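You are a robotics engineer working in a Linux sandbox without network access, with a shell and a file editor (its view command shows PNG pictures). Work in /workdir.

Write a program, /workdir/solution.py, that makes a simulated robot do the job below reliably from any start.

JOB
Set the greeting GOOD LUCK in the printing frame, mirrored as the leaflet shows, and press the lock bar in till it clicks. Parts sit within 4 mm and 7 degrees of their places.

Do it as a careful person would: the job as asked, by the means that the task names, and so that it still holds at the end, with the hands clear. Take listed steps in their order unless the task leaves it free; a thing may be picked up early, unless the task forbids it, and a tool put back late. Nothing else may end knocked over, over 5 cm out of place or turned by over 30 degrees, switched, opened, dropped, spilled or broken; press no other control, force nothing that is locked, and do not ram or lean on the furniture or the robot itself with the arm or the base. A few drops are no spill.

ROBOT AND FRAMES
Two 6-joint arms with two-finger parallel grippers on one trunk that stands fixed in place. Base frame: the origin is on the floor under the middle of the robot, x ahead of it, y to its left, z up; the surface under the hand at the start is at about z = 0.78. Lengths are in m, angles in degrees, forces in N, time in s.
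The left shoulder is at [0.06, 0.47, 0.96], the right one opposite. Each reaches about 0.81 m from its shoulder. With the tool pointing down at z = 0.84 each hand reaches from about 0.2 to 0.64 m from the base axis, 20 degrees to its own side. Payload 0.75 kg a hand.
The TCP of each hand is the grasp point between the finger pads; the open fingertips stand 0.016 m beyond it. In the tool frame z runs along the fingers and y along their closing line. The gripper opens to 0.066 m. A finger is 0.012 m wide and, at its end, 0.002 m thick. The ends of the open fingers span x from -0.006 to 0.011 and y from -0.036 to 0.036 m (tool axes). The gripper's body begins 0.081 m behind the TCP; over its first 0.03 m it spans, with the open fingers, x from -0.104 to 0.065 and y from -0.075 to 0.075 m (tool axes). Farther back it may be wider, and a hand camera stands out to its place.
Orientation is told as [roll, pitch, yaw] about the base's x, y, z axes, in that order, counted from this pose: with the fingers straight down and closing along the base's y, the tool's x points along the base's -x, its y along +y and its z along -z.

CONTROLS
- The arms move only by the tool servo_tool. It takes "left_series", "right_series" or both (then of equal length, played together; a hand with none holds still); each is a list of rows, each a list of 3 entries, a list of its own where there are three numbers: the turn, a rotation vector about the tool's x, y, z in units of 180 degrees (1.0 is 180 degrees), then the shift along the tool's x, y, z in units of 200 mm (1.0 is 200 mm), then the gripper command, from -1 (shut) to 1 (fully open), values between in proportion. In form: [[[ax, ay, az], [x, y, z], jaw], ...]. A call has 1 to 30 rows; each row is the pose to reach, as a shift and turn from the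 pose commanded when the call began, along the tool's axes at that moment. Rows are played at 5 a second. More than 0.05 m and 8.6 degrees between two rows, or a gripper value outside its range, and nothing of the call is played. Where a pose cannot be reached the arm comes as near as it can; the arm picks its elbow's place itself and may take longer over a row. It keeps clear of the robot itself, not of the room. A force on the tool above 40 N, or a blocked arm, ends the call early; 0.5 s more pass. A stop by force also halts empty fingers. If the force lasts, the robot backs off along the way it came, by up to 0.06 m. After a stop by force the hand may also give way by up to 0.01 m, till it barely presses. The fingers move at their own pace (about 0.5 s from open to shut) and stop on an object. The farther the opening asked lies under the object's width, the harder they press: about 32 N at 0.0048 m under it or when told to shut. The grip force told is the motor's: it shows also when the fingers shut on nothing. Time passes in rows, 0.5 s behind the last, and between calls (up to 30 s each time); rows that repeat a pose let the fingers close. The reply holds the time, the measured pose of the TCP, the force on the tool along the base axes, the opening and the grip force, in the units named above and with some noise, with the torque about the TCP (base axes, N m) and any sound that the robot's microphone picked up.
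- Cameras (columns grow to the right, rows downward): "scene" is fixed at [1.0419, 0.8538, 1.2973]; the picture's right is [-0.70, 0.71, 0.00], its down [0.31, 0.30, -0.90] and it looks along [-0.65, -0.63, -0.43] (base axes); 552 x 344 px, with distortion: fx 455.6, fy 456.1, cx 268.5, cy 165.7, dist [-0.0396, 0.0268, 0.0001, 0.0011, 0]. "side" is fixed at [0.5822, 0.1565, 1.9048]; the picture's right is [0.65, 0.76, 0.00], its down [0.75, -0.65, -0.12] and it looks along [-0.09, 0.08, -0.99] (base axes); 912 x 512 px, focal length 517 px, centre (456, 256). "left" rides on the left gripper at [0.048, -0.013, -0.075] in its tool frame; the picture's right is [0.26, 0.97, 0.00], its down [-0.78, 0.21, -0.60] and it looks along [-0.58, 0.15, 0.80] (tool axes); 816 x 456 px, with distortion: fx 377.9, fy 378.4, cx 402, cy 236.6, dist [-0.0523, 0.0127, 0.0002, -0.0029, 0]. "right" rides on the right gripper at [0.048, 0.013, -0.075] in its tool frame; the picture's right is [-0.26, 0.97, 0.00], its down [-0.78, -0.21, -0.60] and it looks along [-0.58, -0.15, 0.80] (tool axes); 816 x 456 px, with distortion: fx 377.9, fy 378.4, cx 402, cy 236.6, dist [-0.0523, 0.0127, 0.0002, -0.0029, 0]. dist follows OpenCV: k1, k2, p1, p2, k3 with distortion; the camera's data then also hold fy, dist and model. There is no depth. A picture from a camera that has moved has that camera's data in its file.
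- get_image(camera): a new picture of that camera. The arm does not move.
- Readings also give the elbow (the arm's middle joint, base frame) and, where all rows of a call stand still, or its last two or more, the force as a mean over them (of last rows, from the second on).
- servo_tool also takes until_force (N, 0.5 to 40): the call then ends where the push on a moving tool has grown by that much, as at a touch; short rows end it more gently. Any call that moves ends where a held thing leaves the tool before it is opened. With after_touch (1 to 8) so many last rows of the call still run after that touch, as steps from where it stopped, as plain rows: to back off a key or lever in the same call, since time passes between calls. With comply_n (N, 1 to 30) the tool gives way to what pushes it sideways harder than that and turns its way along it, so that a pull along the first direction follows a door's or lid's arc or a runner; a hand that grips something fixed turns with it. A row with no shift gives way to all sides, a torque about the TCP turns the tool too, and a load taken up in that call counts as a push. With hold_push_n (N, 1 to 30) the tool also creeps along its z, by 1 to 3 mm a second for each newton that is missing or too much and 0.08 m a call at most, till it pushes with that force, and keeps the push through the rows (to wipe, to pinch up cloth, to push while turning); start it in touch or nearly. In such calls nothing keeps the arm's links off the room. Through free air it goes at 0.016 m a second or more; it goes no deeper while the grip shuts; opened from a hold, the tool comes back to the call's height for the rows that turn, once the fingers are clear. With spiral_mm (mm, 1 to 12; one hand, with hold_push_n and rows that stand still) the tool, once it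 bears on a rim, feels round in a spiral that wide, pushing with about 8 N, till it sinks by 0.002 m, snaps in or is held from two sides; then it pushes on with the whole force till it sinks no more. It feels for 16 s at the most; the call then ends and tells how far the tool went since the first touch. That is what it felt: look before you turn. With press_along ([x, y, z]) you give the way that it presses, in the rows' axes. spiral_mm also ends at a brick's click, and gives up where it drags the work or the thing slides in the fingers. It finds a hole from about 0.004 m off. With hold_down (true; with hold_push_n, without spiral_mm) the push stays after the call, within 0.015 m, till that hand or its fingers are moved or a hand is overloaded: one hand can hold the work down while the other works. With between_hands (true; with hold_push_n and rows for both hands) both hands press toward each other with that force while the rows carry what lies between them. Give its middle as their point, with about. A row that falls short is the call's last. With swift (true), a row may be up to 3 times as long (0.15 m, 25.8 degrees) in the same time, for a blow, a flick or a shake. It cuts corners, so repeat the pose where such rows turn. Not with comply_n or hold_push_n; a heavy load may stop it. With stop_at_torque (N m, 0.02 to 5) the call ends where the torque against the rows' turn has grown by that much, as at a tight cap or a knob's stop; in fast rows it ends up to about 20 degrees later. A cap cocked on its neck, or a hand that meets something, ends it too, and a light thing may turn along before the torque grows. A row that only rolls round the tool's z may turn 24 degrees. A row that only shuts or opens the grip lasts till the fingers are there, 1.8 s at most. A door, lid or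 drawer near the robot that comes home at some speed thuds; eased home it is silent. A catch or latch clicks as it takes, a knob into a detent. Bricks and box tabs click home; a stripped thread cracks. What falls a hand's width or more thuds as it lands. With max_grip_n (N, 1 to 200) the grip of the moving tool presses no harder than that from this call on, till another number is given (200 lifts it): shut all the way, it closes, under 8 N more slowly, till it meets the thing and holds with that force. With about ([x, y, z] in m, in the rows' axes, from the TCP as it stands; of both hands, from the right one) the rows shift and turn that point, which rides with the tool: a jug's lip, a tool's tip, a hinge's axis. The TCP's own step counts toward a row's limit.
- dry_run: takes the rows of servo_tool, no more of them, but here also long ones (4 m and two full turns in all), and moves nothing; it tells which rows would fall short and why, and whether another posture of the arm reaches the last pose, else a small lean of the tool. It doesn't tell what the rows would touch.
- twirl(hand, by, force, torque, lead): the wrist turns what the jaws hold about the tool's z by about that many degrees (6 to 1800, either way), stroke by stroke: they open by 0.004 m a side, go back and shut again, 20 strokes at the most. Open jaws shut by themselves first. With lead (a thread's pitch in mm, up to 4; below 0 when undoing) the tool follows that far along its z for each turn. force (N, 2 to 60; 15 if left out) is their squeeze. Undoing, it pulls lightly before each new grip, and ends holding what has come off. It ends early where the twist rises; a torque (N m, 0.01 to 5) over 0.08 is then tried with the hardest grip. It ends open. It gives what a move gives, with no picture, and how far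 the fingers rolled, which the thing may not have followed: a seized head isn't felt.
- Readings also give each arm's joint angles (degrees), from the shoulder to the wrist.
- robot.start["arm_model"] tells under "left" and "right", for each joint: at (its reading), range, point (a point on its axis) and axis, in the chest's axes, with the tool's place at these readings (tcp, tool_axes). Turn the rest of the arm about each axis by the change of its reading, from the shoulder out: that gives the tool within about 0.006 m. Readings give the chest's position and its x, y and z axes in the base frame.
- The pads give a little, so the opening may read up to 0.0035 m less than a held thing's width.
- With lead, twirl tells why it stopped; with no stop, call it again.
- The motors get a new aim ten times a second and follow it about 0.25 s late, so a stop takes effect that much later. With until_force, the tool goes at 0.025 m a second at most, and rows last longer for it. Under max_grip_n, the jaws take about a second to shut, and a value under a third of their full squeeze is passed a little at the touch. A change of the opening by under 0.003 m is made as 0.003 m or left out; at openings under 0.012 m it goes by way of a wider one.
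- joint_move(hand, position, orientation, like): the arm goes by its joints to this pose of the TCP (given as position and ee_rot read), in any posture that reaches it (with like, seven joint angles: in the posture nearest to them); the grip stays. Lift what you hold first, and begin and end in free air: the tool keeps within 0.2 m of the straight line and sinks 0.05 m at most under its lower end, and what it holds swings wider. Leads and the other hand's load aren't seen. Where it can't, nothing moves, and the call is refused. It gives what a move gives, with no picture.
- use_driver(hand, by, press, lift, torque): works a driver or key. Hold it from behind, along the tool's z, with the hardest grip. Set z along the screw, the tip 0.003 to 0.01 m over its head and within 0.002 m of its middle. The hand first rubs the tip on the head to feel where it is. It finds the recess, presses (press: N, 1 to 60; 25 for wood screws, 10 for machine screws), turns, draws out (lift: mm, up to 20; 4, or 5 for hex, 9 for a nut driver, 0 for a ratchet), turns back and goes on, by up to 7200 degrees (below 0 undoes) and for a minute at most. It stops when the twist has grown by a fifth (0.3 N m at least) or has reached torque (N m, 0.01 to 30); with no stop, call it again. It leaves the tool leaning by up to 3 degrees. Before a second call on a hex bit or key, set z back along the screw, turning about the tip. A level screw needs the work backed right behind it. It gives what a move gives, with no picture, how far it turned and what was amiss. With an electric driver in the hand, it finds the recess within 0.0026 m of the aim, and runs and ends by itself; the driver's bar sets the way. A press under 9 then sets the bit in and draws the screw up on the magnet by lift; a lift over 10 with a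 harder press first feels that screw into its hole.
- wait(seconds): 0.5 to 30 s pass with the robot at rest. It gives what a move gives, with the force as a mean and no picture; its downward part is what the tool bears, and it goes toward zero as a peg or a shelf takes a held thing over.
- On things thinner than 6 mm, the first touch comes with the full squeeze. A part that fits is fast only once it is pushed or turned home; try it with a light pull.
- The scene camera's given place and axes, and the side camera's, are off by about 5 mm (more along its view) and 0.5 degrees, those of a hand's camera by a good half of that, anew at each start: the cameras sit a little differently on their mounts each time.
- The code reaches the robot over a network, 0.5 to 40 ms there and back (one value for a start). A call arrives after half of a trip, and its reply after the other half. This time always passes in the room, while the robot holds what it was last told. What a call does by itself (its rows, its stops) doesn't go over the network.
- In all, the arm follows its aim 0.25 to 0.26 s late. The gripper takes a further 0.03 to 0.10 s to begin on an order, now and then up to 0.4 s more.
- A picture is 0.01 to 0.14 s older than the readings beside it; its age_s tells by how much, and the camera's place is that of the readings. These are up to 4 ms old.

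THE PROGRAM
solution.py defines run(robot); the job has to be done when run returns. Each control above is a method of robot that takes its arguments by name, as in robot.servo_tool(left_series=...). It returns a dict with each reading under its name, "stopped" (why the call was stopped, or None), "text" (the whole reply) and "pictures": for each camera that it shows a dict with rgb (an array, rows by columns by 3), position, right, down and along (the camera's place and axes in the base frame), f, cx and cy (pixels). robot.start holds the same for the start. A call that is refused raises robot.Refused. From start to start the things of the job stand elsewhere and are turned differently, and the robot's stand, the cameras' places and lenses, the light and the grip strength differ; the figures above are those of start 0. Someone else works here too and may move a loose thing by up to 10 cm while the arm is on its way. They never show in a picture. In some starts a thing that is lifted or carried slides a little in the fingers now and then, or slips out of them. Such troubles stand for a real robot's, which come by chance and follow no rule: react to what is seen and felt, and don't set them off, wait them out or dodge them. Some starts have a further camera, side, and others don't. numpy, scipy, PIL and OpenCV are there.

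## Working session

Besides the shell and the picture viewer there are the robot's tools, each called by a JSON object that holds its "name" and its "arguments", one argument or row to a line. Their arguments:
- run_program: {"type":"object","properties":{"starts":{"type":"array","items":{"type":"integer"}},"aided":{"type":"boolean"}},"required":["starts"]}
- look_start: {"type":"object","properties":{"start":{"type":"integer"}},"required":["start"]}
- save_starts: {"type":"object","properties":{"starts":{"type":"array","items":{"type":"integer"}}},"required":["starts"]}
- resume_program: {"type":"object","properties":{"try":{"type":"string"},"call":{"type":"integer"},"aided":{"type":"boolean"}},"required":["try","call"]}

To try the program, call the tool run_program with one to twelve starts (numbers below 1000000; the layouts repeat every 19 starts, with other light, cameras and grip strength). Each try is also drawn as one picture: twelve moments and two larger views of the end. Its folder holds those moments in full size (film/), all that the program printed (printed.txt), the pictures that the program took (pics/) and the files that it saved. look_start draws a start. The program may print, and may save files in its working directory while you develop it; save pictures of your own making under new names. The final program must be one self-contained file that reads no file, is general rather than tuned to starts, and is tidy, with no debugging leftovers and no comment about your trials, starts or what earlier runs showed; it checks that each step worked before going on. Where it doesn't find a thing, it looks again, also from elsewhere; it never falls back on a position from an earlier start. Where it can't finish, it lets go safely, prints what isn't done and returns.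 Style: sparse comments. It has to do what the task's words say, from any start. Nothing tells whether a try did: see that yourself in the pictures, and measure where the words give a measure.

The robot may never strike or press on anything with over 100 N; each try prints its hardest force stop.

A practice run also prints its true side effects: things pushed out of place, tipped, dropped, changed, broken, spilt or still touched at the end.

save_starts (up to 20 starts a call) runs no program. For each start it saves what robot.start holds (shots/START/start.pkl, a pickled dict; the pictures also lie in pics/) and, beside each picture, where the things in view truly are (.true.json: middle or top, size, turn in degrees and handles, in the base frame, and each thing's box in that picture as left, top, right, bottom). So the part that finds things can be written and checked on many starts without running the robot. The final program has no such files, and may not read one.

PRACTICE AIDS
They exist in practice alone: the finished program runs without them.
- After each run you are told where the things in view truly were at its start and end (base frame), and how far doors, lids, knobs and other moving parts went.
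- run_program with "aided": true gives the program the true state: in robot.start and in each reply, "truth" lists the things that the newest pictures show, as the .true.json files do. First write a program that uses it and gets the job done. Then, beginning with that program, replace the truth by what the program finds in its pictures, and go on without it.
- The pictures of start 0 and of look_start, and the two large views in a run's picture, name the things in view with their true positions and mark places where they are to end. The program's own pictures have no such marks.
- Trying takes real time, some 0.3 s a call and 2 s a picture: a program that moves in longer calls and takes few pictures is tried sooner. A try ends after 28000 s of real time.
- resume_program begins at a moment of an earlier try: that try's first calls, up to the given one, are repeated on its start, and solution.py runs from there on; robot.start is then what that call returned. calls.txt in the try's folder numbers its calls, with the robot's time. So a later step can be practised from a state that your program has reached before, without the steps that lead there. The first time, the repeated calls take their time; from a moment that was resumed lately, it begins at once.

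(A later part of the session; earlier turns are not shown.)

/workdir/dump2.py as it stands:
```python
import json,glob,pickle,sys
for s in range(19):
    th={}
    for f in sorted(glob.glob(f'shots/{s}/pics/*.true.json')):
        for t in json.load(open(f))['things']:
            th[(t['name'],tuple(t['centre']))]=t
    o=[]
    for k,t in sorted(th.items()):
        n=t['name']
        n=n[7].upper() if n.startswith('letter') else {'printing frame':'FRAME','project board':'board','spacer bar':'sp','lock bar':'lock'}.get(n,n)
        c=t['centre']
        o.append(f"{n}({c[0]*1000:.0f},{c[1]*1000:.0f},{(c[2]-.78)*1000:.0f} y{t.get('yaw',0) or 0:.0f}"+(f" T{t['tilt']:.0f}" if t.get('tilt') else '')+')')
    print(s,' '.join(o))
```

```bash
cd /workdir && cat src/6_plan.py src/7_shop.py
```

```text
# ---------------------------------------------------------------- planning

HOVER = 32 * MM
JAW_PLAY = 8 * MM
PUSH = 1.2 * MM
DIP = 5 * DEG
MOVE_COST = 3.0
HALF_TURN = pose(about(Z, np.pi))


def pack():
    """The parts in the leaflet's order, each with its place in the frame."""
    slots, top = [], POCKET[1] / 2
    for row in (ROWS[0], ['spacer'], ROWS[1], ['lock']):
        right = POCKET[0] / 2
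        for name in row:
            half = SHAPES[name].half
            slots.append((name, np.array([(right - half[0]) * (len(row) > 1), top - half[1], half[2]])))
            right -= 2 * half[0]
        top -= 2 * half[1]
    return slots


SLOTS = pack()
SPACER_SLOT = len(ROWS[0])
PARTS = {name for name, _ in SLOTS}


def slot_poses(slot):
    name, place = SLOTS[slot]
    return pose(place=place) @ np.array([np.eye(4), HALF_TURN][:1 + (name in ('O', 'spacer', 'lock'))])


def grasps(body):
    """Hand poses in the body's frame, and for each the width between the fingers."""
    if body.name == 'frame':
        holds = [(axis, side * axis * (FRAME + POCKET) / 4 + along * np.cross(Z, axis) + 4 * MM * Z,
                  axis @ (FRAME - POCKET) / 2) for axis in (X, Y) for side in (-1, 1) for along in (-0.025, 0, 0.025)]
    elif body.name == 'lock':
        holds = [(Y, 9 * MM * Z, KNOB[1]), (X, 9.5 * MM * Z, KNOB[0]), (Z, KNOB[2] / 2 * Z, LOCK[2] + KNOB[2])]
    elif body.name == 'spacer':
        holds = [(Y, 0 * Z, SPACER[1]), (Z, 0 * Z, SPACER[2])]
    else:
        holds = [(axis, 2.5 * MM * Z, 2 * body.half @ axis) for axis in (X, Y)]
        holds.append((Z, RELIEF / 2 * Z, BLOCK_HEIGHT + RELIEF))
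    hands, widths = [], []
    for (axis, point, width), side in itertools.product(holds, (-1, 1)):
        across = np.roll(axis, 1)
        level = np.c_[across, side * axis, np.cross(across, side * axis)]
        turned = pose(about(axis, np.arange(0, 360, 7.5) * DEG) @ level, point)
        points, radii = hand_balls(width + JAW_PLAY)
        turned = turned[clearance(apply(turned, points), radii, body.boxes(np.eye(4))) > 1.2 * MM]
        hands.append(turned)
        widths += [width] * len(turned)
    return np.concatenate(hands), np.array(widths)


def effort(arm, hands, openings, boxes, hover=HOVER):
    """What it costs to bring the hand down to these poses; infinite where it can't be done."""
    shape = hands.shape[:-2]
    hands, openings = hands.reshape(-1, 4, 4), np.broadcast_to(openings, shape).ravel()
    cost, lean = np.full(len(hands), np.inf), np.arccos(np.clip(-hands[:, 2, 2], -1, 1))
    some = np.flatnonzero(lean < 56 * DEG)
    if len(some):
        leeway = np.minimum(*(arm.leeway(arm.joints(shifted(hands[some], up * Z))) for up in (0, hover)))
        some, leeway = some[leeway > 2 * DEG], leeway[leeway > 2 * DEG]
        for first in range(0, len(some), 1000):
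            batch = some[first:first + 1000]
            gap = arm.room(hands[batch], openings[batch], boxes)
            camera_low = np.minimum(hands[batch, 2, 0], 0)
            cost[batch] = np.where(gap > 1.2 * MM, (lean[batch] / (45 * DEG)) ** 2 + 2 * camera_low ** 2
                                   + 2 * np.exp(-gap / (2.5 * MM))
                                   + 1.5 * np.exp(-leeway[first:first + 1000] / (7 * DEG)), np.inf)
    return cost.reshape(shape)


def free_poses(body, board, boxes, rests):
    """Poses in which the body could stand on the board, clear of the boxes."""
    reach = BOARD[:2] / 2 - 30 * MM
    places = apply(board.at, grid(np.linspace(-reach[0], reach[0], 17), np.linspace(-reach[1], reach[1], 45),
                                  [BOARD[2] / 2]))
    score = clearance(places[:, None] + 8 * MM * Z, 0, boxes, 55 * MM) - 0.02 * length(places - board.centre)
    spots = []
    while len(spots) < 16 and score.max() > 18 * MM:
        spots.append(places[score.argmax()])
        score[length(places - spots[-1]) < 50 * MM] = 0
    turns = (about(Z, np.arange(0, 360, 22.5) * DEG)[:, None] @ rests).reshape(-1, 3, 3)
    lift = -(turns[:, 2] @ body.hull.T).min(1)
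    poses = pose(turns, np.reshape(spots, (-1, 1, 3)) + lift[:, None] * Z).reshape(-1, 4, 4)
    hulls = apply(poses, body.hull)
    inside = (np.abs(apply(inverse(board.at), hulls))[..., :2] < BOARD[:2] / 2 - 8 * MM).all((1, 2))
    return poses[inside & (clearance(hulls, 0, boxes) > 10 * MM)]


def first_move(costs, goals):
    """The first of the cheapest pick-and-place moves that lead from pose 0 to a goal.

    The costs are by arm, pose and grasp; the goals follow pose 0.
    Gives the cost of all the moves, and the first one's arm, grasp and end pose.
    """
    rest = np.where(np.arange(1, costs.shape[1]) <= goals, 0, np.inf)
    for _ in range(3):
        carry = (costs[:, 1:] + rest[:, None]).min(1) + MOVE_COST
        rest = np.minimum(rest, (costs[:, 1:] + carry[:, None]).min((0, 2)))
    totals = costs[:, 0] + carry
    arm, grasp = np.unravel_index(totals.argmin(), totals.shape)
    return totals.min(), arm, grasp, 1 + (costs[arm, 1:, grasp] + rest).argmin()


# ---------------------------------------------------------------- keeping track

TABLE = (pose(place=(0.6, 0, TABLE_HEIGHT - 0.05)), np.array([0.42, 1, 0.05]))
SHIFTS = grid(*[np.arange(-3, 4) * MM] * 2, np.arange(-3, 4, 1.5) * MM, [0], [0], [0])
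SLIDES = grid(*[np.arange(-7, 8) * MM] * 2, [0], [0], [0], np.arange(-6, 7) * DEG)
MOVES = grid(*[np.arange(-6, 7) * MM] * 2, [-MM, 0, MM], [0], [0], np.arange(-12, 13, 3) * DEG)
SLIPS = grid(np.arange(-6, 7) * MM, [0], np.arange(-3, 8) * MM, [0], np.arange(-18, 19, 3) * DEG, [0])


class Lost(Trouble):
    """Something is not where it was thought to be."""

    def __init__(self, message, place):
        super().__init__(message)
        self.place = place


class Workshop:
    """The arms, the things at rest, and the looks that keep their poses up to date."""

    def __init__(self, robot):
        self.robot = robot
        self.arms = [Arm(robot, name) for name in ('left', 'right')]
        self.bodies = []
        self.leaflet = (pose(place=(0.5, 0.45, 0.9)), np.array([0.22, 0.29, 0.15]))
        self.active = None

    def find(self, name):
        return next((body for body in self.bodies if body.name == name), None)

    def boxes(self, *without):
        return [TABLE, self.leaflet, *(box for body in self.bodies if body not in without for box in body.boxes())]

    def contents(self):
        frame = self.find('frame')
        return [body for body in self.bodies if frame and body is not frame and body.name != 'board'
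                and (np.abs(origin(inverse(frame.at) @ body.at)) < [*FRAME[:2] / 2 - 3 * MM, 0.06]).all()]

    def expect_at_rest(self, body):
        """Sets a body flat on the board or in the frame if it nearly stands so."""
        frame, board = self.find('frame'), self.find('board')
        carrier = frame if body in self.contents() else None
        ground = frame.at if carrier else board.at @ pose(place=BOARD[2] / 2 * Z)
        local = inverse(ground) @ body.at
        up = np.round(local[2, :3]) @ axes(local).T
        level = pose(turn(np.cross(up, Z)) @ axes(local), origin(local))
        gap = apply(level, body.hull)[:, 2].min()
        if body is board:
            body.expect(body.anchor, FIXED)
        elif abs(up[2] - 1) < 0.001 and abs(gap) < 1.5 * MM:
            body.expect(ground @ shifted(level, -gap * Z), SLIDING if body is frame else STANDING * (1 + bool(carrier)),
                        carrier=carrier)
        else:
            body.expect(body.at, np.maximum(SEEN, SLIDING * (body is frame)), carrier=carrier)

    def park(self, arm):
        arm.drift = np.eye(4)
        arm.travel(pose(DOWN, (0.2, 0.4 * arm.side, 1.08)), self.boxes())

    def travel(self, arm, goal):
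        if self.active not in (None, arm):
            self.park(self.active)
        self.active, arm.drift = arm, np.eye(4)
        arm.travel(goal, self.boxes())

    def photo(self, arm):
        return View(arm, self.robot.get_image(camera=arm.name)['pictures'][arm.name])

    def tour(self, stops):
        views = []
        for arm, spot, eye, roll in stops:
            hand = arm.viewpoint(spot, eye, self.boxes(), roll * DEG * arm.side)
            if hand is not None:
                arm.jaw = 0 if arm.load else FULL_OPENING
                self.travel(arm, hand)
                views.append(self.photo(arm))
                views[-1].mask_hand(arm.cargo())
        return views

    def sweep(self):
        """Views of the whole board and of the table around it."""
        views, middle = [], self.find('board').centre
        for arm in sorted(self.arms, key=lambda arm: arm is not self.active):
            spots = [middle + [x, y * arm.side, 0.01] for x, y in (
                (0.15, 0), (0.15, 0.12), (0.15, 0.24), (0.05, 0.26), (0.05, 0.13), (0.04, 0.01),
                (-0.08, 0.01), (-0.08, 0.13), (-0.08, 0.26))]
            views += self.tour((arm, spot, spot + [-0.03, 0, 0.24], roll) for spot, roll in
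                               zip(spots, (150, 110, 150, 100, 140, 80, 20, -40, -100)))
        return views

    def survey(self):
        """Calibrates both arms and their cameras on the table, and finds the things."""
        for arm in self.arms:
            if arm.command is None:
                arm.jump(arm.q - np.array([0, 14, 0, 0, 0, 0]) * DEG)
        self.park(self.arms[1])
        views = []
        for arm in self.arms:
            side = np.array([1, arm.side, 1])
            views += self.tour((arm, side * (*spot, TABLE_HEIGHT), side * eye, roll) for spot, eye, roll in (
                ((0.38, 0.15), (0.3, 0.22, 1.18), -120), ((0.4, 0), (0.36, 0.05, 1.16), -40),
                ((0.38, -0.1), (0.22, 0.02, 1.16), 40), ((0.42, 0.12), (0.4, 0.1, 1.18), 140)))
            find_fingers(arm, [view for view in views if view.arm is arm])
        calibrate(views, match_features(views))
        board = find_board(views)
        if board is None:
            raise Trouble('the board is not to be seen')
        self.bodies = [board]
        self.note_leaflet(views)
        views += self.sweep()
        pairs = match_features(views)
        calibrate(views, pairs)
        board.anchor = shifted(board.at, (TABLE_HEIGHT + BOARD[2] / 2 - board.centre[2]) * Z)
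        board.doubt[2] = 0.3 * MM
        refine(views, [board], [], (8, 5, 3, 2, 2), True, self.arms, pairs)
        board.expect(board.at, FIXED)
        self.note_leaflet(views)
        self.take_stock(views, board.centre + 0.02 * X, (0.4, 0.68))

    def note_leaflet(self, views):
        board = self.find('board')
        sheet = find_leaflet(views, board)
        if sheet:
            self.leaflet = (sheet.boxes()[0][0], LEAFLET / 2 + 8 * MM)
        else:
            self.leaflet = (pose(about(Y, -LEAFLET_SLOPE), board.centre + [-0.005, 0.5, 0.13]),
                            np.array([0.18, 0.235, 0.05]))

    def take_stock(self, views, middle, size):
        """Checks the things known in an area, forgets those that are gone and finds the others."""
        for body in self.bodies[1:]:
            if (np.abs(body.centre - middle)[:2] < np.array(size) / 2).all():
                near = nearest_views(views, body.centre)
                body.expect(body.at, LOOSE)
                refine(near, [body], self.bodies, (6, 4, 3, 2))
                share, count = support(near, body, self.bodies)
                if body.name == 'block' or (share < 0.6 and count > 30):
                    self.bodies.remove(body)
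        present = [body.name for body in self.bodies + [arm.load for arm in self.arms if arm.load]]
        self.bodies += find_things(views, middle, size, self.bodies,
                                   [name for name in ('frame', 'spacer', 'lock') if name not in present])

    def scan(self, middle, radius):
        """Looks at an area from several sides and takes stock of it."""
        arm = min(self.arms, key=lambda arm: length(arm.shoulder - middle) - bool(arm.load))
        ways = about(Z, arm.side * (np.arange(5) * 72 - 150) * DEG)[:, :, 0]
        middle = np.r_[middle[:2], TABLE_HEIGHT + 0.02]
        eyes = middle + ways * max(radius / 2, 0.07) + (0.17 + radius / 2) * Z
        views = self.tour((arm, middle + way * radius / 3, eye, roll)
                          for way, eye, roll in zip(ways, eyes, (-120, -60, 0, 60, 120)))
        self.take_stock(views, middle, (2 * radius, 2 * radius))

    def look(self, arm, sought=None):
        """Corrects the poses of the hand, of the things near it and of what it holds.

        Tells whether the held thing, if any, is seen in the fingers.
        """
        view, frame, solids = self.photo(arm), self.find('frame'), list(self.bodies)
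        if arm.load:
            arm.load.at = arm.hand() @ arm.held
            solids.append(arm.load)
        near = [body for body in self.bodies if length(body.centre - origin(arm.hand())) < 0.13 + length(body.half)]
        group = [frame, *self.contents()] if frame in near else []
        near = list(dict.fromkeys(group + near))
        for body in near:
            self.expect_at_rest(body)
        view.at = shifted(view.at, -best_step([view], near, solids, SHIFTS, 0 * Z)[:3])
        if group:
            frame.at = nudged(frame.at, best_step([view], group, solids, SLIDES, frame.centre))
            for body in group[1:]:
                body.at = body.expected
        if sought not in (None, frame):
            sought.doubt = LOOSE
            sought.at = nudged(sought.at, best_step([view], [sought], solids, MOVES, sought.centre))
        refine([view], near, solids, (5, 3, 2, 2), cameras=True)
        arm.drift = view.at @ inverse(arm.camera(view.q))
        for body, (share, count) in [(body, support([view], body, solids)) for body in near]:
            if body is sought and (share < 0.5 or count < 15):
                raise Lost(f'the {body.name} is not where it was', body.centre)
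            if share < 0.5 or body.name == 'board':
                body.at = body.expected
        if sought:
            self.expect_at_rest(sought)
        return not arm.load or self.check_hold(arm, view)

    def check_hold(self, arm, view):
        hand, load, fits = arm.hand(), arm.load, []
        for doubt, handicap in ((HELD, 0), (SLIPPED, 0.1)):
            load.expect(hand @ arm.held, doubt, axes(hand))
            if handicap:
                slips = (SLIPS.reshape(-1, 2, 3) @ axes(hand).T).reshape(-1, 6)
                load.at = nudged(load.at, best_step([view], [load], self.bodies, slips, load.centre))
            refine([view], [load], self.bodies, (5, 3, 2, 2))
            fits.append((support([view], load, self.bodies)[0] - handicap, load.at))
        share, load.at = max(fits, key=lambda fit: fit[0])
        if share > 0.5:
            arm.held = inverse(hand) @ load.at
        return share > 0.5
```

```bash
cd /workdir && cat src/8_job.py dev/hook.py dev/exp3.py dev/st.py dev/t7.py
```

```text
# ---------------------------------------------------------------- the job

class Job(Workshop):
    """Moves the parts into the frame."""

    def __init__(self, robot):
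        super().__init__(robot)
        self.failed_grasps = []
        self.frame_goal = None
        self.clicked = False

    def stages(self, body, level):
        """Free poses on the board: none, upright ones, those on the side that it lies on, on any side."""
        if level == 0:
            return np.zeros((0, 4, 4))
        board, frame = self.find('board'), self.find('frame')
        sides = sorted(transposed(FACES[1:3 if body.name in ('lock', 'spacer') else 5]),
                       key=lambda side: -side[2] @ body.at[2, :3])
        things = self.boxes(body, board)[1:] + (frame.boxes(self.frame_goal) if frame else [])
        return free_poses(body, board, things, np.array([AXES, *sides][:(1, 2, 5)[level - 1]]))

    def costs(self, body, poses, hands, widths):
        hands = poses[:, None] @ hands
        costs = np.array([effort(arm, hands, widths + JAW_PLAY, self.boxes(body)) for arm in self.arms])
        for failed in self.failed_grasps:
            costs += 2 * ((length(origin(hands) - origin(failed)) < 15 * MM)
                          & (np.abs(hands[..., :3, 1] @ failed[:3, 1]) > 0.9) & (hands[..., :3, 2] @ failed[:3, 2] > 0.95))
        return costs

    def slot_costs(self, slot, frame_at, hands, widths):
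        """Only near-upright grasps, with the camera high and the fingers off the neighbours, fit a slot."""
        lock, pitch = SLOTS[slot][0] == 'lock', np.arccos(np.clip(-hands[:, 2, 2], -1, 1))
        poses = slot_poses(slot)[:, None] @ hands
        fits = (np.abs(hands[:, 0 if lock else 1, 1]) > 0.99) & (pitch < 31 * DEG) & (hands[:, 2, 0] > -0.2)
        if lock:
            fits = fits & (poses[..., 1, 2] > -0.01)
        poses = shifted(frame_at @ poses, 5 * MM * Z)
        return np.array([effort(arm, poses, widths + JAW_PLAY, [TABLE, self.leaflet]) for arm in self.arms]
                        ) + np.where(fits, (pitch / (30 * DEG)) ** 2, np.inf)

    def plan(self, body, slot=None):
        """The next move on the way to the slot or, with no slot, to stand upright on the board."""
        hands, widths = grasps(body)
        frame, best = self.find('frame'), (np.inf,)
        goals = self.stages(body, 1) if slot is None else frame.at @ slot_poses(slot)
        costs = self.costs(body, body.at[None], hands, widths)
        if np.isinf(costs).all() or not len(goals):
            return None
        costs = np.concatenate([costs, self.costs(body, goals, hands, widths) if slot is None
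                                else self.slot_costs(slot, frame.at, hands, widths)], 1)
        for level in (0, 2, 3) if slot is None else range(4):
            stages = self.stages(body, level)
            found = first_move(np.concatenate([costs, self.costs(body, stages, hands, widths)], 1), len(goals))
            if found[0] < best[0]:
                best = (*found, np.concatenate([body.at[None], goals, stages]))
            if best[0] < (level + 2) * MOVE_COST + 1:
                break
        if len(best) == 1:
            return None
        _, arm, grasp, end, poses = best
        return self.arms[arm], hands[grasp], widths[grasp], poses[end], slot is not None and end <= len(goals)

    def pick(self, arm, body, grasp, width):
        arm.jaw = FULL_OPENING
        self.travel(arm, shifted(body.at @ grasp, HOVER * Z))
        self.look(arm, body)
        goal = body.at @ grasp
        self.failed_grasps.append(goal)
        if arm.room(goal[None], width + JAW_PLAY - 2 * MM, self.boxes(body))[0] < 0:
            raise Lost(f'the {body.name} is not free for that grasp', body.centre)
        arm.jaw = width + JAW_PLAY
        arm.settle(shifted(goal, 18 * MM * Z), 1.6 * MM)
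        arm.settle(goal, tries=2)
        arm.grip(0)
        offset = origin(inverse(arm.hand()) @ goal)
        if not width - 6 * MM < arm.opening < width + 2.5 * MM or length(offset) > 5 * MM:
            raise Lost(f'the grasp of the {body.name} failed', body.centre)
        self.failed_grasps.pop()
        self.bodies.remove(body)
        arm.load, arm.held = body, shifted(inverse(grasp), offset * [1, 0, 1])

    def let_go(self, arm, goal, play=JAW_PLAY):
        """Releases the load, which should come to rest at the goal, and lifts the open hand off it."""
        body, arm.load = arm.load, None
        body.expect(goal, LOOSE)
        self.bodies.append(body)
        arm.grip(arm.opening + play + 1.5 * MM)
        arm.rise(HOVER)
        arm.grip(FULL_OPENING)

    def put(self, arm, goal):
        body, hand = arm.load, goal @ inverse(arm.held)
        self.travel(arm, shifted(hand, HOVER * Z))
        sure = self.look(arm)
        low = apply(goal, body.hull)[:, 2].min() - apply(hand, arm.cargo())[:, 2].min()
        hand = shifted(hand, (max(low, -MM) + (0.7 if sure else 4) * MM) * Z)
        arm.line(shifted(hand, 8 * MM * Z))
        arm.settle(hand, 2 * MM, 2)
        self.let_go(arm, shifted(goal, (origin(arm.hand() @ arm.held) - origin(goal)) * [1, 1, 0]))
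        if body.name == 'block':
            self.scan(body.centre, 40 * MM)
        else:
            self.look(arm, body)

    def slot_error(self, body, slot):
        errors = step_between(slot_poses(slot), inverse(self.find('frame').at) @ body.at)
        return np.abs(errors[length(errors[:, 3:]).argmin()])

    def seated(self):
        """The parts that stand in the frame in the right order, near enough to be pushed home."""
        result = []
        for slot, (name, _) in enumerate(SLOTS):
            limit = np.r_[7 * MM, 18 * MM if name == 'spacer' else 9 * MM, 2.5 * MM, 6 * DEG, 6 * DEG, 15 * DEG]
            fitting = [body for body in self.contents() if body.name == name and (self.slot_error(body, slot) < limit).all()]
            if not fitting:
                break
            result.append(fitting[0])
        return result

    def entry(self, slot):
        """Where in the frame a part can come down clear of its neighbours."""
        frame, (name, home) = self.find('frame'), SLOTS[slot]
        half, place = SHAPES[name].half, home[:2].copy()
        for body, (_, other) in zip(self.seated(), SLOTS):
            points = apply(inverse(frame.at) @ body.at, body.hull)
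            k = int(abs(other[1] - home[1]) > 5 * MM)
            points = points[np.abs(points[:, 1 - k] - home[1 - k]) < half[1 - k] + 10 * MM]
            place[k] = np.min(points[:, k] - half[k], initial=place[k])
        return place - np.array([2.5, 10.5 if name == 'spacer' else 2.5]) * MM

    def insert(self, arm, slot, goal):
        """Lowers the load beside its neighbours and pushes it against them; a bar enters one end first."""
        body, frame, (name, home) = arm.load, self.find('frame'), SLOTS[slot]
        turned, bar = axes(inverse(frame.at) @ goal), name in ('spacer', 'lock')

        def hand(u, v, height, dip=0.0):
            return frame.at @ pose(about(Y, dip) @ turned, (u, v, home[2] + height)) @ inverse(arm.held)

        high, rim = BLOCK_HEIGHT + RELIEF + 4 * MM, POCKET[2] + 3 * MM
        self.travel(arm, hand(*self.entry(slot), high + 9 * MM))
        for _ in range(3):
            if not self.look(arm, frame) or arm.leeway(arm.joints(hand(*home[:2], 0))) < 0:
                raise Trouble(f'the {name} has slipped in the fingers')
            (u, v), (end_u, end_v) = self.entry(slot), home[:2] + PUSH
            arm.settle(hand(u, v, high), MM)
            if name == 'spacer':
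                end_v, depth = v, 1.5 * MM
            elif name == 'lock':
                arm.line(hand(u, v, rim))
                v, depth = end_v, 2 * MM
                arm.line(hand(u, v, rim), pace=3 * MM)
            else:
                solid = [box for other in (frame, *self.contents()) for box in other.boxes()]
                depths = np.arange(1, 7, 0.5) * MM
                gaps = arm.room(np.array([hand(*home[:2], depth) for depth in depths]), arm.opening + 5 * MM, solid)
                depth = depths[np.argmax(gaps > min(2.5 * MM, gaps.max() - 0.2 * MM))]
            if bar:
                arm.line(hand(u, v, rim + 3 * MM, DIP), hand(u, v, POCKET[2], DIP), pace=4 * MM)
                arm.line(hand(end_u + 0.8 * MM, v, POCKET[2], DIP), hand(end_u + 0.8 * MM, v, 5.5 * MM),
                         hand(end_u, v, depth), pace=3 * MM)
            elif u - body.half[0] < 2 * MM - POCKET[0] / 2:
                arm.line(hand(u, v, rim))
                arm.line(hand(end_u, v, rim), hand(end_u, v, depth), pace=3 * MM)
            else:
                arm.line(hand(u, v, depth), pace=5 * MM)
            if not self.look(arm):
                raise Trouble(f'the {name} has slipped in the fingers')
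            sole = apply(inverse(frame.at) @ body.at, body.hull * [1, 1, 0] - home[2] * Z)
            if sole[:, 2].max() < POCKET[2] - 1.5 * MM:
                break
            arm.rise(high)
        else:
            raise Trouble(f'the {name} does not enter the frame')
        if name == 'lock':
            self.press(arm)
        elif not bar:
            arm.line(hand(*home[:2] + PUSH, depth), pace=3 * MM)
        place = np.minimum(origin(inverse(frame.at) @ arm.hand() @ arm.held), home)
        self.let_go(arm, frame.at @ pose(turned, np.r_[place[:2], home[2]]), 3 * MM)
        self.look(arm, body)

    def press(self, arm):
        start = arm.command
        for depth in np.arange(4, 40, 4) * MM:
            arm.send([arm.backward(shifted(arm.forward(start), -depth * Z))] * 2)
            _say('press', depth, _mm(step_between(arm.forward(start), arm.forward(arm.q))), arm.reply[arm.name + '_force'], arm.reply['text'][:0])
            if 'click' in arm.reply['text']:
                self.clicked = True
                break
        arm.send([start] * 2)

    def close_up(self, spacer):
        """Straddles the first row and the spacer, and draws them together."""
        frame, span = self.find('frame'), BLOCK_DEPTH + SPACER[1]
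        angles = grid((6, 3, 0), np.arange(-30, 31, 7.5), (0, 180)) * DEG
        turns = about(X, angles[:, 0]) @ about(Y, angles[:, 1]) @ about(Z, angles[:, 2]) @ DOWN
        height = POCKET[2] + 2.2 * MM + 5 * MM * np.abs(np.sin(angles[:, 1])) - span / 2 * np.sin(angles[:, 0])
        hands = frame.at @ pose(turns, (POCKET[1] - span) / 2 * Y + height[:, None] * Z)
        boxes = self.boxes(frame, *self.contents())
        costs = np.array([effort(arm, hands, FULL_OPENING, boxes) + (arm is not self.active) - 10 * angles[:, 0]
                          + 0.2 * np.abs(arm.joints(hands)[:, 5] - arm.q[5]) for arm in self.arms])
        which, best = np.unravel_index(costs.argmin(), costs.shape)
        if np.isinf(costs.min()):
            raise Trouble('the spacer is out of reach')
        arm, local = self.arms[which], inverse(frame.at) @ hands[best]
        arm.jaw = FULL_OPENING
        self.travel(arm, shifted(hands[best], HOVER * Z))
        self.look(arm, spacer)
        edge = apply(inverse(frame.at) @ spacer.at, spacer.hull)[:, 1].min()
        aside = min(edge - 3 * MM + FULL_OPENING / 2 - local[1, 3], 0) * Y
        arm.settle(frame.at @ shifted(local, 18 * MM * Z + aside))
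        arm.settle(frame.at @ shifted(local, aside), MM, 2)
        arm.grip(span + 12 * MM)
        arm.settle(frame.at @ shifted(local, 0.5 * MM * Y), MM, 2)
        arm.grip(span - 0.5 * MM)
        arm.grip(span + 8 * MM)
        arm.rise(HOVER)
        arm.grip(FULL_OPENING)
        spacer.at = min(frame.at @ slot_poses(SPACER_SLOT), key=lambda at: -at[:3, 0] @ spacer.at[:3, 0])
        self.look(arm, spacer)

    def move(self, candidates, slot=None):
        """Moves one of the candidates on or, if none can be grasped, a part that is in the way."""
        seated = self.seated()
        neighbours = sorted((body for body in self.bodies if body.name in PARTS and body not in [*candidates, *seated]),
                            key=lambda body: length(body.centre - candidates[0].centre))
        neighbours = [body for body in neighbours if length(body.centre - candidates[0].centre) < 0.09]
        for body in [*candidates, *neighbours]:
            planned = self.plan(body, slot if body in candidates else None)
            if planned:
                arm, grasp, width, goal, arrives = planned
                self.pick(arm, body, grasp, width)
                arm.rise(HOVER)
                return self.insert(arm, slot, goal) if arrives else self.put(arm, goal)
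        raise Lost(f'there is no way to move the {candidates[0].name}', candidates[0].centre)

    def step(self):
        """Does the next thing that is to be done; True when nothing is left."""
        seated = self.seated()
        slot = len(seated)
        if slot == len(SLOTS):
            return True
        name = SLOTS[slot][0]
        strays = [body for body in self.contents() if body not in seated]
        parts = [body for body in strays or self.bodies if body.name == name and body not in seated]
        if strays and parts != strays:
            self.move(sorted(strays, key=lambda body: -body.centre[2]))
        elif slot == SPACER_SLOT + 1 and self.slot_error(seated[-1], SPACER_SLOT)[[1, 5]] @ [1, 0.045] > 3.5 * MM:
            self.close_up(seated[-1])
        elif parts:
            self.move(sorted(parts, key=lambda body: -body.at[2, 2]), slot)
        else:
            raise Trouble(f'the {name} is not to be seen')
        return False


def run(robot):
    job = Job(robot)
    job.survey()
    while not job.step():
        pass

# ---- dev hook
import pickle as _pk, traceback as _tb, time as _time, os as _os, sys as _sys
np.set_printoptions(precision=1, suppress=True, linewidth=200)
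class _Proxy:
    def __init__(s, robot):
        s._r = robot; s.Refused = robot.Refused; s.start = robot.start; s.log = [('start', {}, s._pack(robot.start))]; s.t = robot.start.get('time_s', 0); s.base = 0
    def _pack(s, r):
        r = dict(r)
        if r.get('pictures'):
            r['pictures'] = {k: dict(p, rgb=cv2.imencode('.png', p['rgb'])[1]) for k, p in r['pictures'].items() if k in ('left', 'right')}
        return r
    def __getattr__(s, name):
        f = getattr(s._r, name)
        def call(**kw):
            try: r = f(**kw)
            except s._r.Refused as e:
                s.log.append((name, kw, {'refused': str(e)})); _say('REFUSED', name, e); raise
            s.t = r.get('time_s', s.t)
            for line in r.get('text', '').split('\n'):
                if any(w in line.lower() for w in ('sound', 'heard', 'click', 'thud', 'stopped', 'short')): _say('TEXT', line[:300])
            s.log.append((name, kw, s._pack(r))); return r
        return call
_P = None; _notes = []; _looks = []; _out = open('trace.txt', 'w')
def _n(): return _P.base + len(_P.log) - 1
def _say(*a): print('%4d %5.0f' % (_n(), _P.t), *a, file=_out, flush=True)
def _mm(step): return np.r_[step[:3] * 1000, np.degrees(step[3:])]
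def _wrap(cls, name):
    def deco(f):
        old = getattr(cls, name)
        setattr(cls, name, lambda self, *a, **k: f(old, self, *a, **k))
    return deco
def _world(job): return [(b.name, b.at.copy(), b.stretch.copy()) for b in job.bodies]
def _state(job):
    return dict(n=_n(), arms=[{k: v for k, v in a.__dict__.items() if k not in ('robot', 'reply', 'load')} for a in job.arms], bodies=_world(job),
                active=job.active and job.active.name, other={k: v for k, v in job.__dict__.items() if k not in ('robot', 'arms', 'bodies', 'active') and not k.startswith('_')})
def _restore(job, st):
    for a, d in zip(job.arms, st['arms']): a.__dict__.update(d)
    job.bodies = []
    for name, at, stretch in st['bodies']:
        b = Body(name, at, FIXED if name == 'board' else SEEN); b.stretch = stretch; job.bodies.append(b)
    job.active = next((a for a in job.arms if a.name == st['active']), None); job.__dict__.update(st['other'])
@_wrap(Arm, 'follow')
def _(old, self, path, *a, **k):
    q0, c0, w0 = self.q, self.command, self.way
    old(self, path, *a, **k)
    _notes.append(dict(n=_n(), hand=self.name, q0=q0, path=np.array(path), q=self.q, cmd=self.command, cmd0=c0, way0=w0, way=self.way, a=a, k=k))
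@_wrap(Arm, 'line')
def _(old, self, *goals, **k):
    d = length(origin(goals[-1]) - origin(self.hand())); old(self, *goals, **k); e = _mm(step_between(goals[-1], self.hand())); f = np.array(self.reply[self.name + '_force'])
    fr = _JOB and _JOB.find('frame'); tag = ''
    if fr and length(fr.centre - origin(self.hand())) < .08: e = (e.reshape(2, 3) @ axes(fr.at)).ravel(); f = f @ axes(fr.at); tag = 'uv'
    _say('   line %.0f' % (d * 1000), tag, e, 'F', f.round())
_JOB = None
@_wrap(Workshop, '__init__')
def _(old, self, robot):
    global _JOB
    _JOB = self; old(self, robot)
@_wrap(Arm, 'grip')
def _(old, self, o, **k):
    old(self, o, **k); _say('   grip %.1f -> %.1f F %.0f' % (o * 1000, self.opening * 1000, self.reply[self.name + '_finger_force']))
@_wrap(Workshop, 'photo')
def _(old, self, arm):
    self._view = old(self, arm); return self._view
@_wrap(Workshop, 'look')
def _(old, self, arm, sought=None):
    f0 = self.find('frame') and self.find('frame').at; before = sought and sought.at; held = arm.held; w0 = _world(self); t = _time.process_time(); d0 = arm.drift
    try: return old(self, arm, sought)
    finally:
        v = self._view; fr = self.find('frame')
        _looks.append(dict(n=_n(), hand=arm.name, q=v.q, opening=v.opening, at=v.at, cih=arm.camera_in_hand, before=w0, after=_world(self), model=arm.camera(v.q), drift0=d0, held0=held,
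                           load=arm.load and (arm.load.name, arm.load.at.copy(), arm.load.stretch), sought=sought and sought in self.bodies and self.bodies.index(sought)))
        s = ['  look %.1fs drift' % (_time.process_time() - t), _mm(step_between(arm.camera(v.q), v.at))]
        if fr and sought is not fr and length(_mm(step_between(f0, fr.at))) > 1: s += ['| fr', (_mm(step_between(f0, fr.at)).reshape(2, 3) @ axes(fr.at)).ravel()[[0, 1, 5]]]
        if sought: s += ['|', sought.name, _mm(step_between(before, sought.at)), 's%.2f/%d' % support([v], sought, self.bodies + [arm.load] * bool(arm.load))]
        if arm.load: s += ['| held', _mm(step_between(held, arm.held)), 's%.2f/%d' % support([v], arm.load, self.bodies)]
        b = arm.load or sought
        if b and fr and b is not fr and length(b.centre - fr.centre) < .08:
            k = min((k for k in range(len(SLOTS)) if SLOTS[k][0] == b.name), key=lambda k: length(origin(inverse(fr.at) @ b.at) - SLOTS[k][1]), default=None)
            if k is not None: s += ['| slot', min((_mm(step_between(p, inverse(fr.at) @ b.at)) for p in slot_poses(k)), key=lambda e: abs(e[5]))]
        _say(*s)
@_wrap(Workshop, 'take_stock')
def _(old, self, views, *a):
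    t = _time.process_time(); old(self, views, *a)
    _say('stock %.0fs' % (_time.process_time() - t), len(views), ' '.join('%s(%.0f,%.0f,%.0f T%.0f)' % (b.name, *(b.centre * 1000 - [0, 0, 780]), np.degrees(np.arccos(np.clip(b.at[2, 2], -1, 1)))) for b in self.bodies))
@_wrap(Job, 'plan')
def _(old, self, body, *a, **k):
    t = _time.process_time(); r = old(self, body, *a, **k)
    if r: _say('plan %.1fs' % (_time.process_time() - t), body.name, r[0].name, 'axis', np.abs(r[1][:3, 1]).argmax(), 'lean %.0f -> %.0f' % tuple(np.degrees(np.arccos(-(p @ r[1])[2, 2] * .9999)) for p in (body.at, r[3])), body.centre * 1000, '->', origin(r[3]) * 1000, 'SLOT' if r[4] else 'stage')
    return r
@_wrap(Job, 'step')
def _(old, self):
    _pk.dump(_state(self), open('state_%d.pkl' % _n(), 'wb')); _say('STEP'); return old(self)
@_wrap(Workshop, 'survey')
def _(old, self):
    if not _RESUME: return old(self)
    _restore(self, _RESUME)
_RESUME = None
if globals().get('RESUME'): _RESUME = _pk.load(open('/workdir/runs/%s/state_%d.pkl' % RESUME, 'rb'))
_run = run
def run(robot):
    global _P
    _P = p = _Proxy(robot); t = _time.process_time()
    if _RESUME:
        p.base = _RESUME['n']; p.start = dict(_pk.load(open('/workdir/shots/0/start.pkl', 'rb')))
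    try: _run(p)
    except Exception: print(_tb.format_exc()[-900:]); _say(_tb.format_exc())
    finally:
        print('cpu %.0f calls %d pics %d' % (_time.process_time() - t, len(p.log), sum(c[0] == 'get_image' for c in p.log)))
        _pk.dump((p.log, _notes, _looks, p.base), open('log.pkl', 'wb'))

RESUME = ('010_start11', 388)
def run(robot):
    job = Job(robot); job.survey()
    r = robot.wait(seconds=0.5)
    for a in job.arms: a.read(r)
    job.active.rise(0.04)
    for a in job.arms: a.jump(a.q)
    d = np.r_[(np.array([.4305, .140]) - job.find('frame').centre[:2]), 0]
    for b in job.contents() + [job.find('frame')]: b.expect(shifted(b.at, d), SEEN)
    job.scan(job.find('frame').centre, 0.07)
    job.scan(job.find('lock').centre, 0.07)
    while not job.step(): pass
    job.park(job.active)
import sys,pickle,glob,time,numpy as np
import sol as S
np.set_printoptions(precision=2,suppress=True,linewidth=200)
class R: pass
rb=R();rb.start=pickle.load(open('/workdir/shots/0/start.pkl','rb'))
def job_at(run,n=None):
    n=n or max(int(f.split('_')[-1][:-4]) for f in glob.glob(f'/workdir/runs/{run}/state_*.pkl'))
    st=pickle.load(open(f'/workdir/runs/{run}/state_{n}.pkl','rb'));job=S.Job(rb)
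    for a,d in zip(job.arms,st['arms']): a.__dict__.update(d)
    for name,at,stretch in st['bodies']:
        b=S.Body(name,at,S.FIXED if name=='board' else S.SEEN);b.stretch=stretch;job.bodies.append(b)
    job.active=next((a for a in job.arms if a.name==st['active']),None);job.__dict__.update(st['other']);return job
from st import *
job=job_at('014_start11');b=job.find('lock');print(b.at)
H,W=S.grasps(b);c=job.costs(b,b.at[None],H,W);s=job.slot_costs(9,job.find('frame').at,H,W)
for k in range(len(H)):
    if np.isfinite(c[:,0,k]).any() or np.isfinite(s[:,:,k]).any(): print(k,W[k],H[k,:3,1],H[k,:3,2],c[:,0,k],s[:,:,k].ravel())
```

```bash
cd /workdir && python3 dump2.py | head -150; ls runs runs/014_start11 runs/014_start11/pics | head -80
```

```text
0 card offcut(566,137,3 y0) C(344,232,21 y72) D(486,24,11 y0 T90) G(265,-238,21 y112) K(277,-111,21 y-147) L(278,80,21 y-152) O(266,6,21 y129) O(364,-151,21 y165) P(415,-213,21 y-88) Q(287,153,21 y-98) T(351,153,21 y-83) U(366,117,21 y-89) lock(462,-92,17 y178 T90) FRAME(382,0,17 y-90) board(347,0,4 y-90) sp(473,104,8 y93 T90)
1 card offcut(616,137,3 y0) C(311,69,21 y-16) D(486,-282,11 y-75 T90) G(518,-166,17 y122 T24) K(314,-89,21 y-42) L(327,278,10 y64 T90) O(313,10,21 y-39) O(380,215,21 y51) P(465,-213,21 y-88) Q(337,153,21 y-98) T(401,153,21 y-83) U(449,149,21 y67) lock(422,-96,18 y-1 T90) FRAME(432,0,17 y-90) board(397,0,4 y-90) sp(355,112,17 y-3)
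2 card offcut(666,187,3 y0) C(563,253,17 y134 T24) D(463,-132,21 y86) G(583,-124,13 y103 T90) K(373,-14,21 y-71) L(496,122,21 y-101) O(412,147,21 y-107) O(538,112,21 y107) P(508,-177,21 y-88) Q(382,190,21 y-98) T(446,190,21 y-83) U(470,251,21 y120) lock(433,-177,18 y168 T90) FRAME(475,-8,17 y113) board(441,37,4 y-90) sp(369,99,17 y-88)
3 card offcut(666,187,3 y0) C(492,247,21 y-146) D(376,-20,21 y-116) G(556,-56,21 y6) K(384,-143,21 y168) L(318,164,10 y143 T90) O(342,-139,21 y102) O(383,240,21 y-124) P(516,-182,21 y-89) Q(395,187,21 y-99) T(459,185,21 y-84) U(586,26,12 y-9 T90) lock(433,-187,18 y166 T90) FRAME(487,32,17 y-91) board(452,33,4 y-91) sp(381,96,17 y-89)
4 card offcut(566,237,3 y0) C(258,142,21 y25) D(262,-148,21 y-32) G(330,-156,21 y40) K(366,-78,21 y-115) L(260,264,21 y92) O(350,-2,21 y65) O(390,290,21 y28) P(410,-125,21 y-92) Q(307,249,21 y-102) T(370,244,21 y-87) U(436,30,21 y-37) lock(304,91,18 y96 T90) FRAME(460,135,17 y-18) board(356,92,4 y-94) sp(300,196,17 y-25)
5 card offcut(666,87,3 y0) C(580,174,13 y-109 T90) D(572,60,16 y-119 T30) G(585,-277,13 y-80 T90) K(516,39,21 y85) L(440,196,21 y94) O(402,-270,21 y-119) O(477,60,21 y-175) P(515,-263,21 y-88) Q(387,103,21 y-98) T(451,103,21 y-83) U(540,115,21 y121) lock(346,-123,18 y-111 T90) FRAME(511,-89,17 y-48) board(447,-50,4 y-90) sp(387,-9,17 y70)
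6 card offcut(616,187,3 y0) C(359,292,21 y-22) D(468,124,21 y24) G(474,-222,11 y148 T90) K(472,-102,21 y148) L(298,260,21 y71) O(305,-37,21 y75) O(408,272,21 y115) P(463,-155,21 y-88) Q(337,212,21 y-98) T(401,212,21 y-83) U(421,151,21 y103) lock(319,-195,17 y139 T80) FRAME(413,21,17 y5) board(396,59,4 y-90) sp(330,138,17 y-68)
7 C(335,302,21 y-62) D(451,-34,21 y91) G(367,-55,21 y110) K(293,-141,21 y53) L(254,280,21 y-5) O(439,156,21 y-159) O(452,-96,21 y-90) P(419,-156,21 y-88) Q(289,209,21 y-98) T(353,209,21 y-83) U(256,166,21 y75) lock(290,47,18 y89 T90) palette tile(600,-295,3 y-93) FRAME(385,56,17 y-90) board(350,56,4 y-90) sp(458,250,17 y98)
8 card offcut(616,37,3 y0) C(477,-204,21 y-153) D(380,-1,21 y-155) G(414,-148,21 y132) K(353,-367,15 y-164 T24) L(420,-53,21 y-3) O(435,107,21 y88) O(522,-335,15 y91 T23) P(465,-313,21 y-88) Q(337,53,21 y-98) T(401,53,21 y-83) U(431,-204,21 y-50) lock(296,-217,18 y-76 T90) FRAME(513,-57,16 y-82 T5) board(397,-100,4 y-90) sp(341,-271,17 y-92)
9 card offcut(566,237,3 y0) C(257,303,21 y-75) D(379,-50,21 y-168) G(380,-157,21 y174) K(355,-108,21 y-38) L(422,196,21 y-47) O(360,159,21 y144) O(375,336,21 y153) P(431,-121,21 y-86) Q(292,241,21 y-96) T(356,243,21 y-81) U(486,194,12 y162 T86) lock(286,26,20 y-91) FRAME(407,50,17 y-76) board(356,90,4 y-88) sp(279,161,17 y12)
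10 card offcut(566,187,3 y0) C(456,228,21 y22) D(485,172,11 y-43 T90) G(265,-142,21 y-11) K(483,-97,12 y152 T90) L(411,194,21 y-8) O(367,-48,21 y-73) O(480,-206,11 y150 T90) P(415,-163,21 y-88) Q(287,203,21 y-98) T(351,203,21 y-83) U(360,54,21 y83) lock(323,-75,18 y101 T90) FRAME(465,59,16 y102 T5) board(347,50,4 y-90) sp(272,269,17 y-175)
11 C(384,317,21 y69) D(365,-85,21 y10) G(364,-4,21 y-130) K(455,-63,21 y-27) L(323,331,21 y170) O(311,291,21 y104) O(362,-149,21 y152) P(413,-126,21 y-89) Q(294,243,21 y-99) T(358,242,21 y-84) U(331,184,21 y172) lock(273,-162,18 y113 T85) paper towel(620,-104,4 y0) FRAME(434,119,17 y56) board(350,89,4 y-91) sp(279,152,17 y-89)
12 card offcut(616,187,3 y0) C(485,162,21 y-9) D(307,-6,21 y6) G(401,-43,21 y137) K(502,-99,21 y58) L(432,282,21 y3) O(341,-58,21 y-162) O(347,-175,21 y-32) P(467,-161,21 y-87) Q(333,203,21 y-97) T(397,204,21 y-82) U(292,225,21 y-97) lock(512,72,16 y-118 T77) FRAME(409,54,17 y-89) board(396,51,4 y-89) sp(396,144,17 y-7)
13 card offcut(566,187,3 y0) C(244,267,21 y96) D(263,-174,21 y-72) G(308,-155,21 y24) K(421,150,21 y-91) L(305,292,21 y-96) O(477,-86,13 y59 T90) O(489,132,13 y-85 T86) P(411,-171,21 y-89) Q(290,198,21 y-99) T(354,196,21 y-84) U(485,263,13 y101 T90) lock(278,-15,18 y-118 T90) FRAME(382,43,17 y-91) board(347,43,4 y-91) sp(317,134,17 y13)
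14 C(478,101,11 y-86 T90) D(391,-161,21 y-26) G(450,-172,21 y-175) K(253,-268,21 y112) L(386,171,21 y165) O(255,-224,21 y-89) O(327,37,21 y112) P(416,-280,21 y-87) Q(279,82,21 y-97) T(343,84,21 y-82) U(444,198,15 y-114 T29) lock(326,-295,18 y108 T90) paper towel(620,-254,4 y0) FRAME(378,-68,17 y-89) board(343,-69,4 y-89) sp(275,-36,17 y87)
15 card offcut(616,187,3 y0) C(388,88,21 y-22) D(534,-195,13 y101 T90) G(453,-82,21 y-52) K(511,-122,21 y116) L(431,244,21 y122) O(307,-200,21 y7) O(506,131,21 y-60) P(473,-174,21 y-87) Q(340,190,21 y-97) T(404,191,21 y-82) U(336,66,21 y-108) lock(478,201,18 y167 T90) FRAME(502,28,17 y92) board(402,38,4 y-89) sp(302,222,17 y91)
16 card offcut(616,187,3 y0) C(303,137,21 y180) D(344,-25,21 y29) G(466,151,21 y-41) K(338,37,21 y114) L(297,289,21 y-37) O(486,-71,21 y35) O(518,143,17 y-47 T24) P(459,-167,21 y-89) Q(338,201,21 y-99) T(402,200,21 y-84) U(537,251,13 y60 T89) lock(533,-168,11 y-99) FRAME(482,32,17 y-91) board(395,47,4 y-91) sp(387,-21,17 y-96)
17 C(490,98,21 y-104) D(427,53,21 y1) G(304,-208,21 y-78) K(512,48,18 y140 T25) L(473,142,21 y-173) O(481,-148,21 y-155) O(518,189,11 y89 T90) P(468,-272,21 y-87) Q(332,91,21 y-97) T(396,93,21 y-82) U(367,29,21 y51) lock(401,-186,18 y37 T90) paper towel(670,-254,4 y0) FRAME(430,-59,17 y-89) board(395,-60,4 y-89) sp(322,0,17 y-87)
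18 ink pad lid(590,318,20 y73) C(326,344,21 y-5) D(374,192,21 y-5) G(269,-97,21 y-49) K(254,-44,21 y-59) L(485,279,13 y-79 T90) O(401,266,21 y58) O(452,-12,21 y16) P(415,-113,21 y-88) Q(287,253,21 y-98) T(351,253,21 y-83) U(415,313,21 y-86) lock(339,-164,16 y81 T91) FRAME(396,89,17 y173) board(347,100,4 y-90) sp(268,170,17 y79)
runs:
002_start4
003_start4
004_start5
005_start4
006_start4
006_start9
007_start2
007_start24
007_start3
008_start1
008_start5
008_start8
009_start0
009_start10
009_start11
009_start12
009_start2
009_start3
009_start4
009_start6
009_start8
009_start9
010_start11
011_start11
012_start11
013_start11
014_start11

runs/014_start11:
calls.txt
film
film.png
log.pkl
pics
printed.txt
solution.py
state_415.pkl
trace.txt

runs/014_start11/pics:
431_right.json
431_right.png
438_left.json
438_left.png
440_left.json
440_left.png
442_left.json
442_left.png
445_left.json
445_left.png
447_left.json
447_left.png
451_right.json
451_right.png
453_right.json
453_right.png
455_right.json
455_right.png
457_right.json
457_right.png
459_right.json
459_right.png
```

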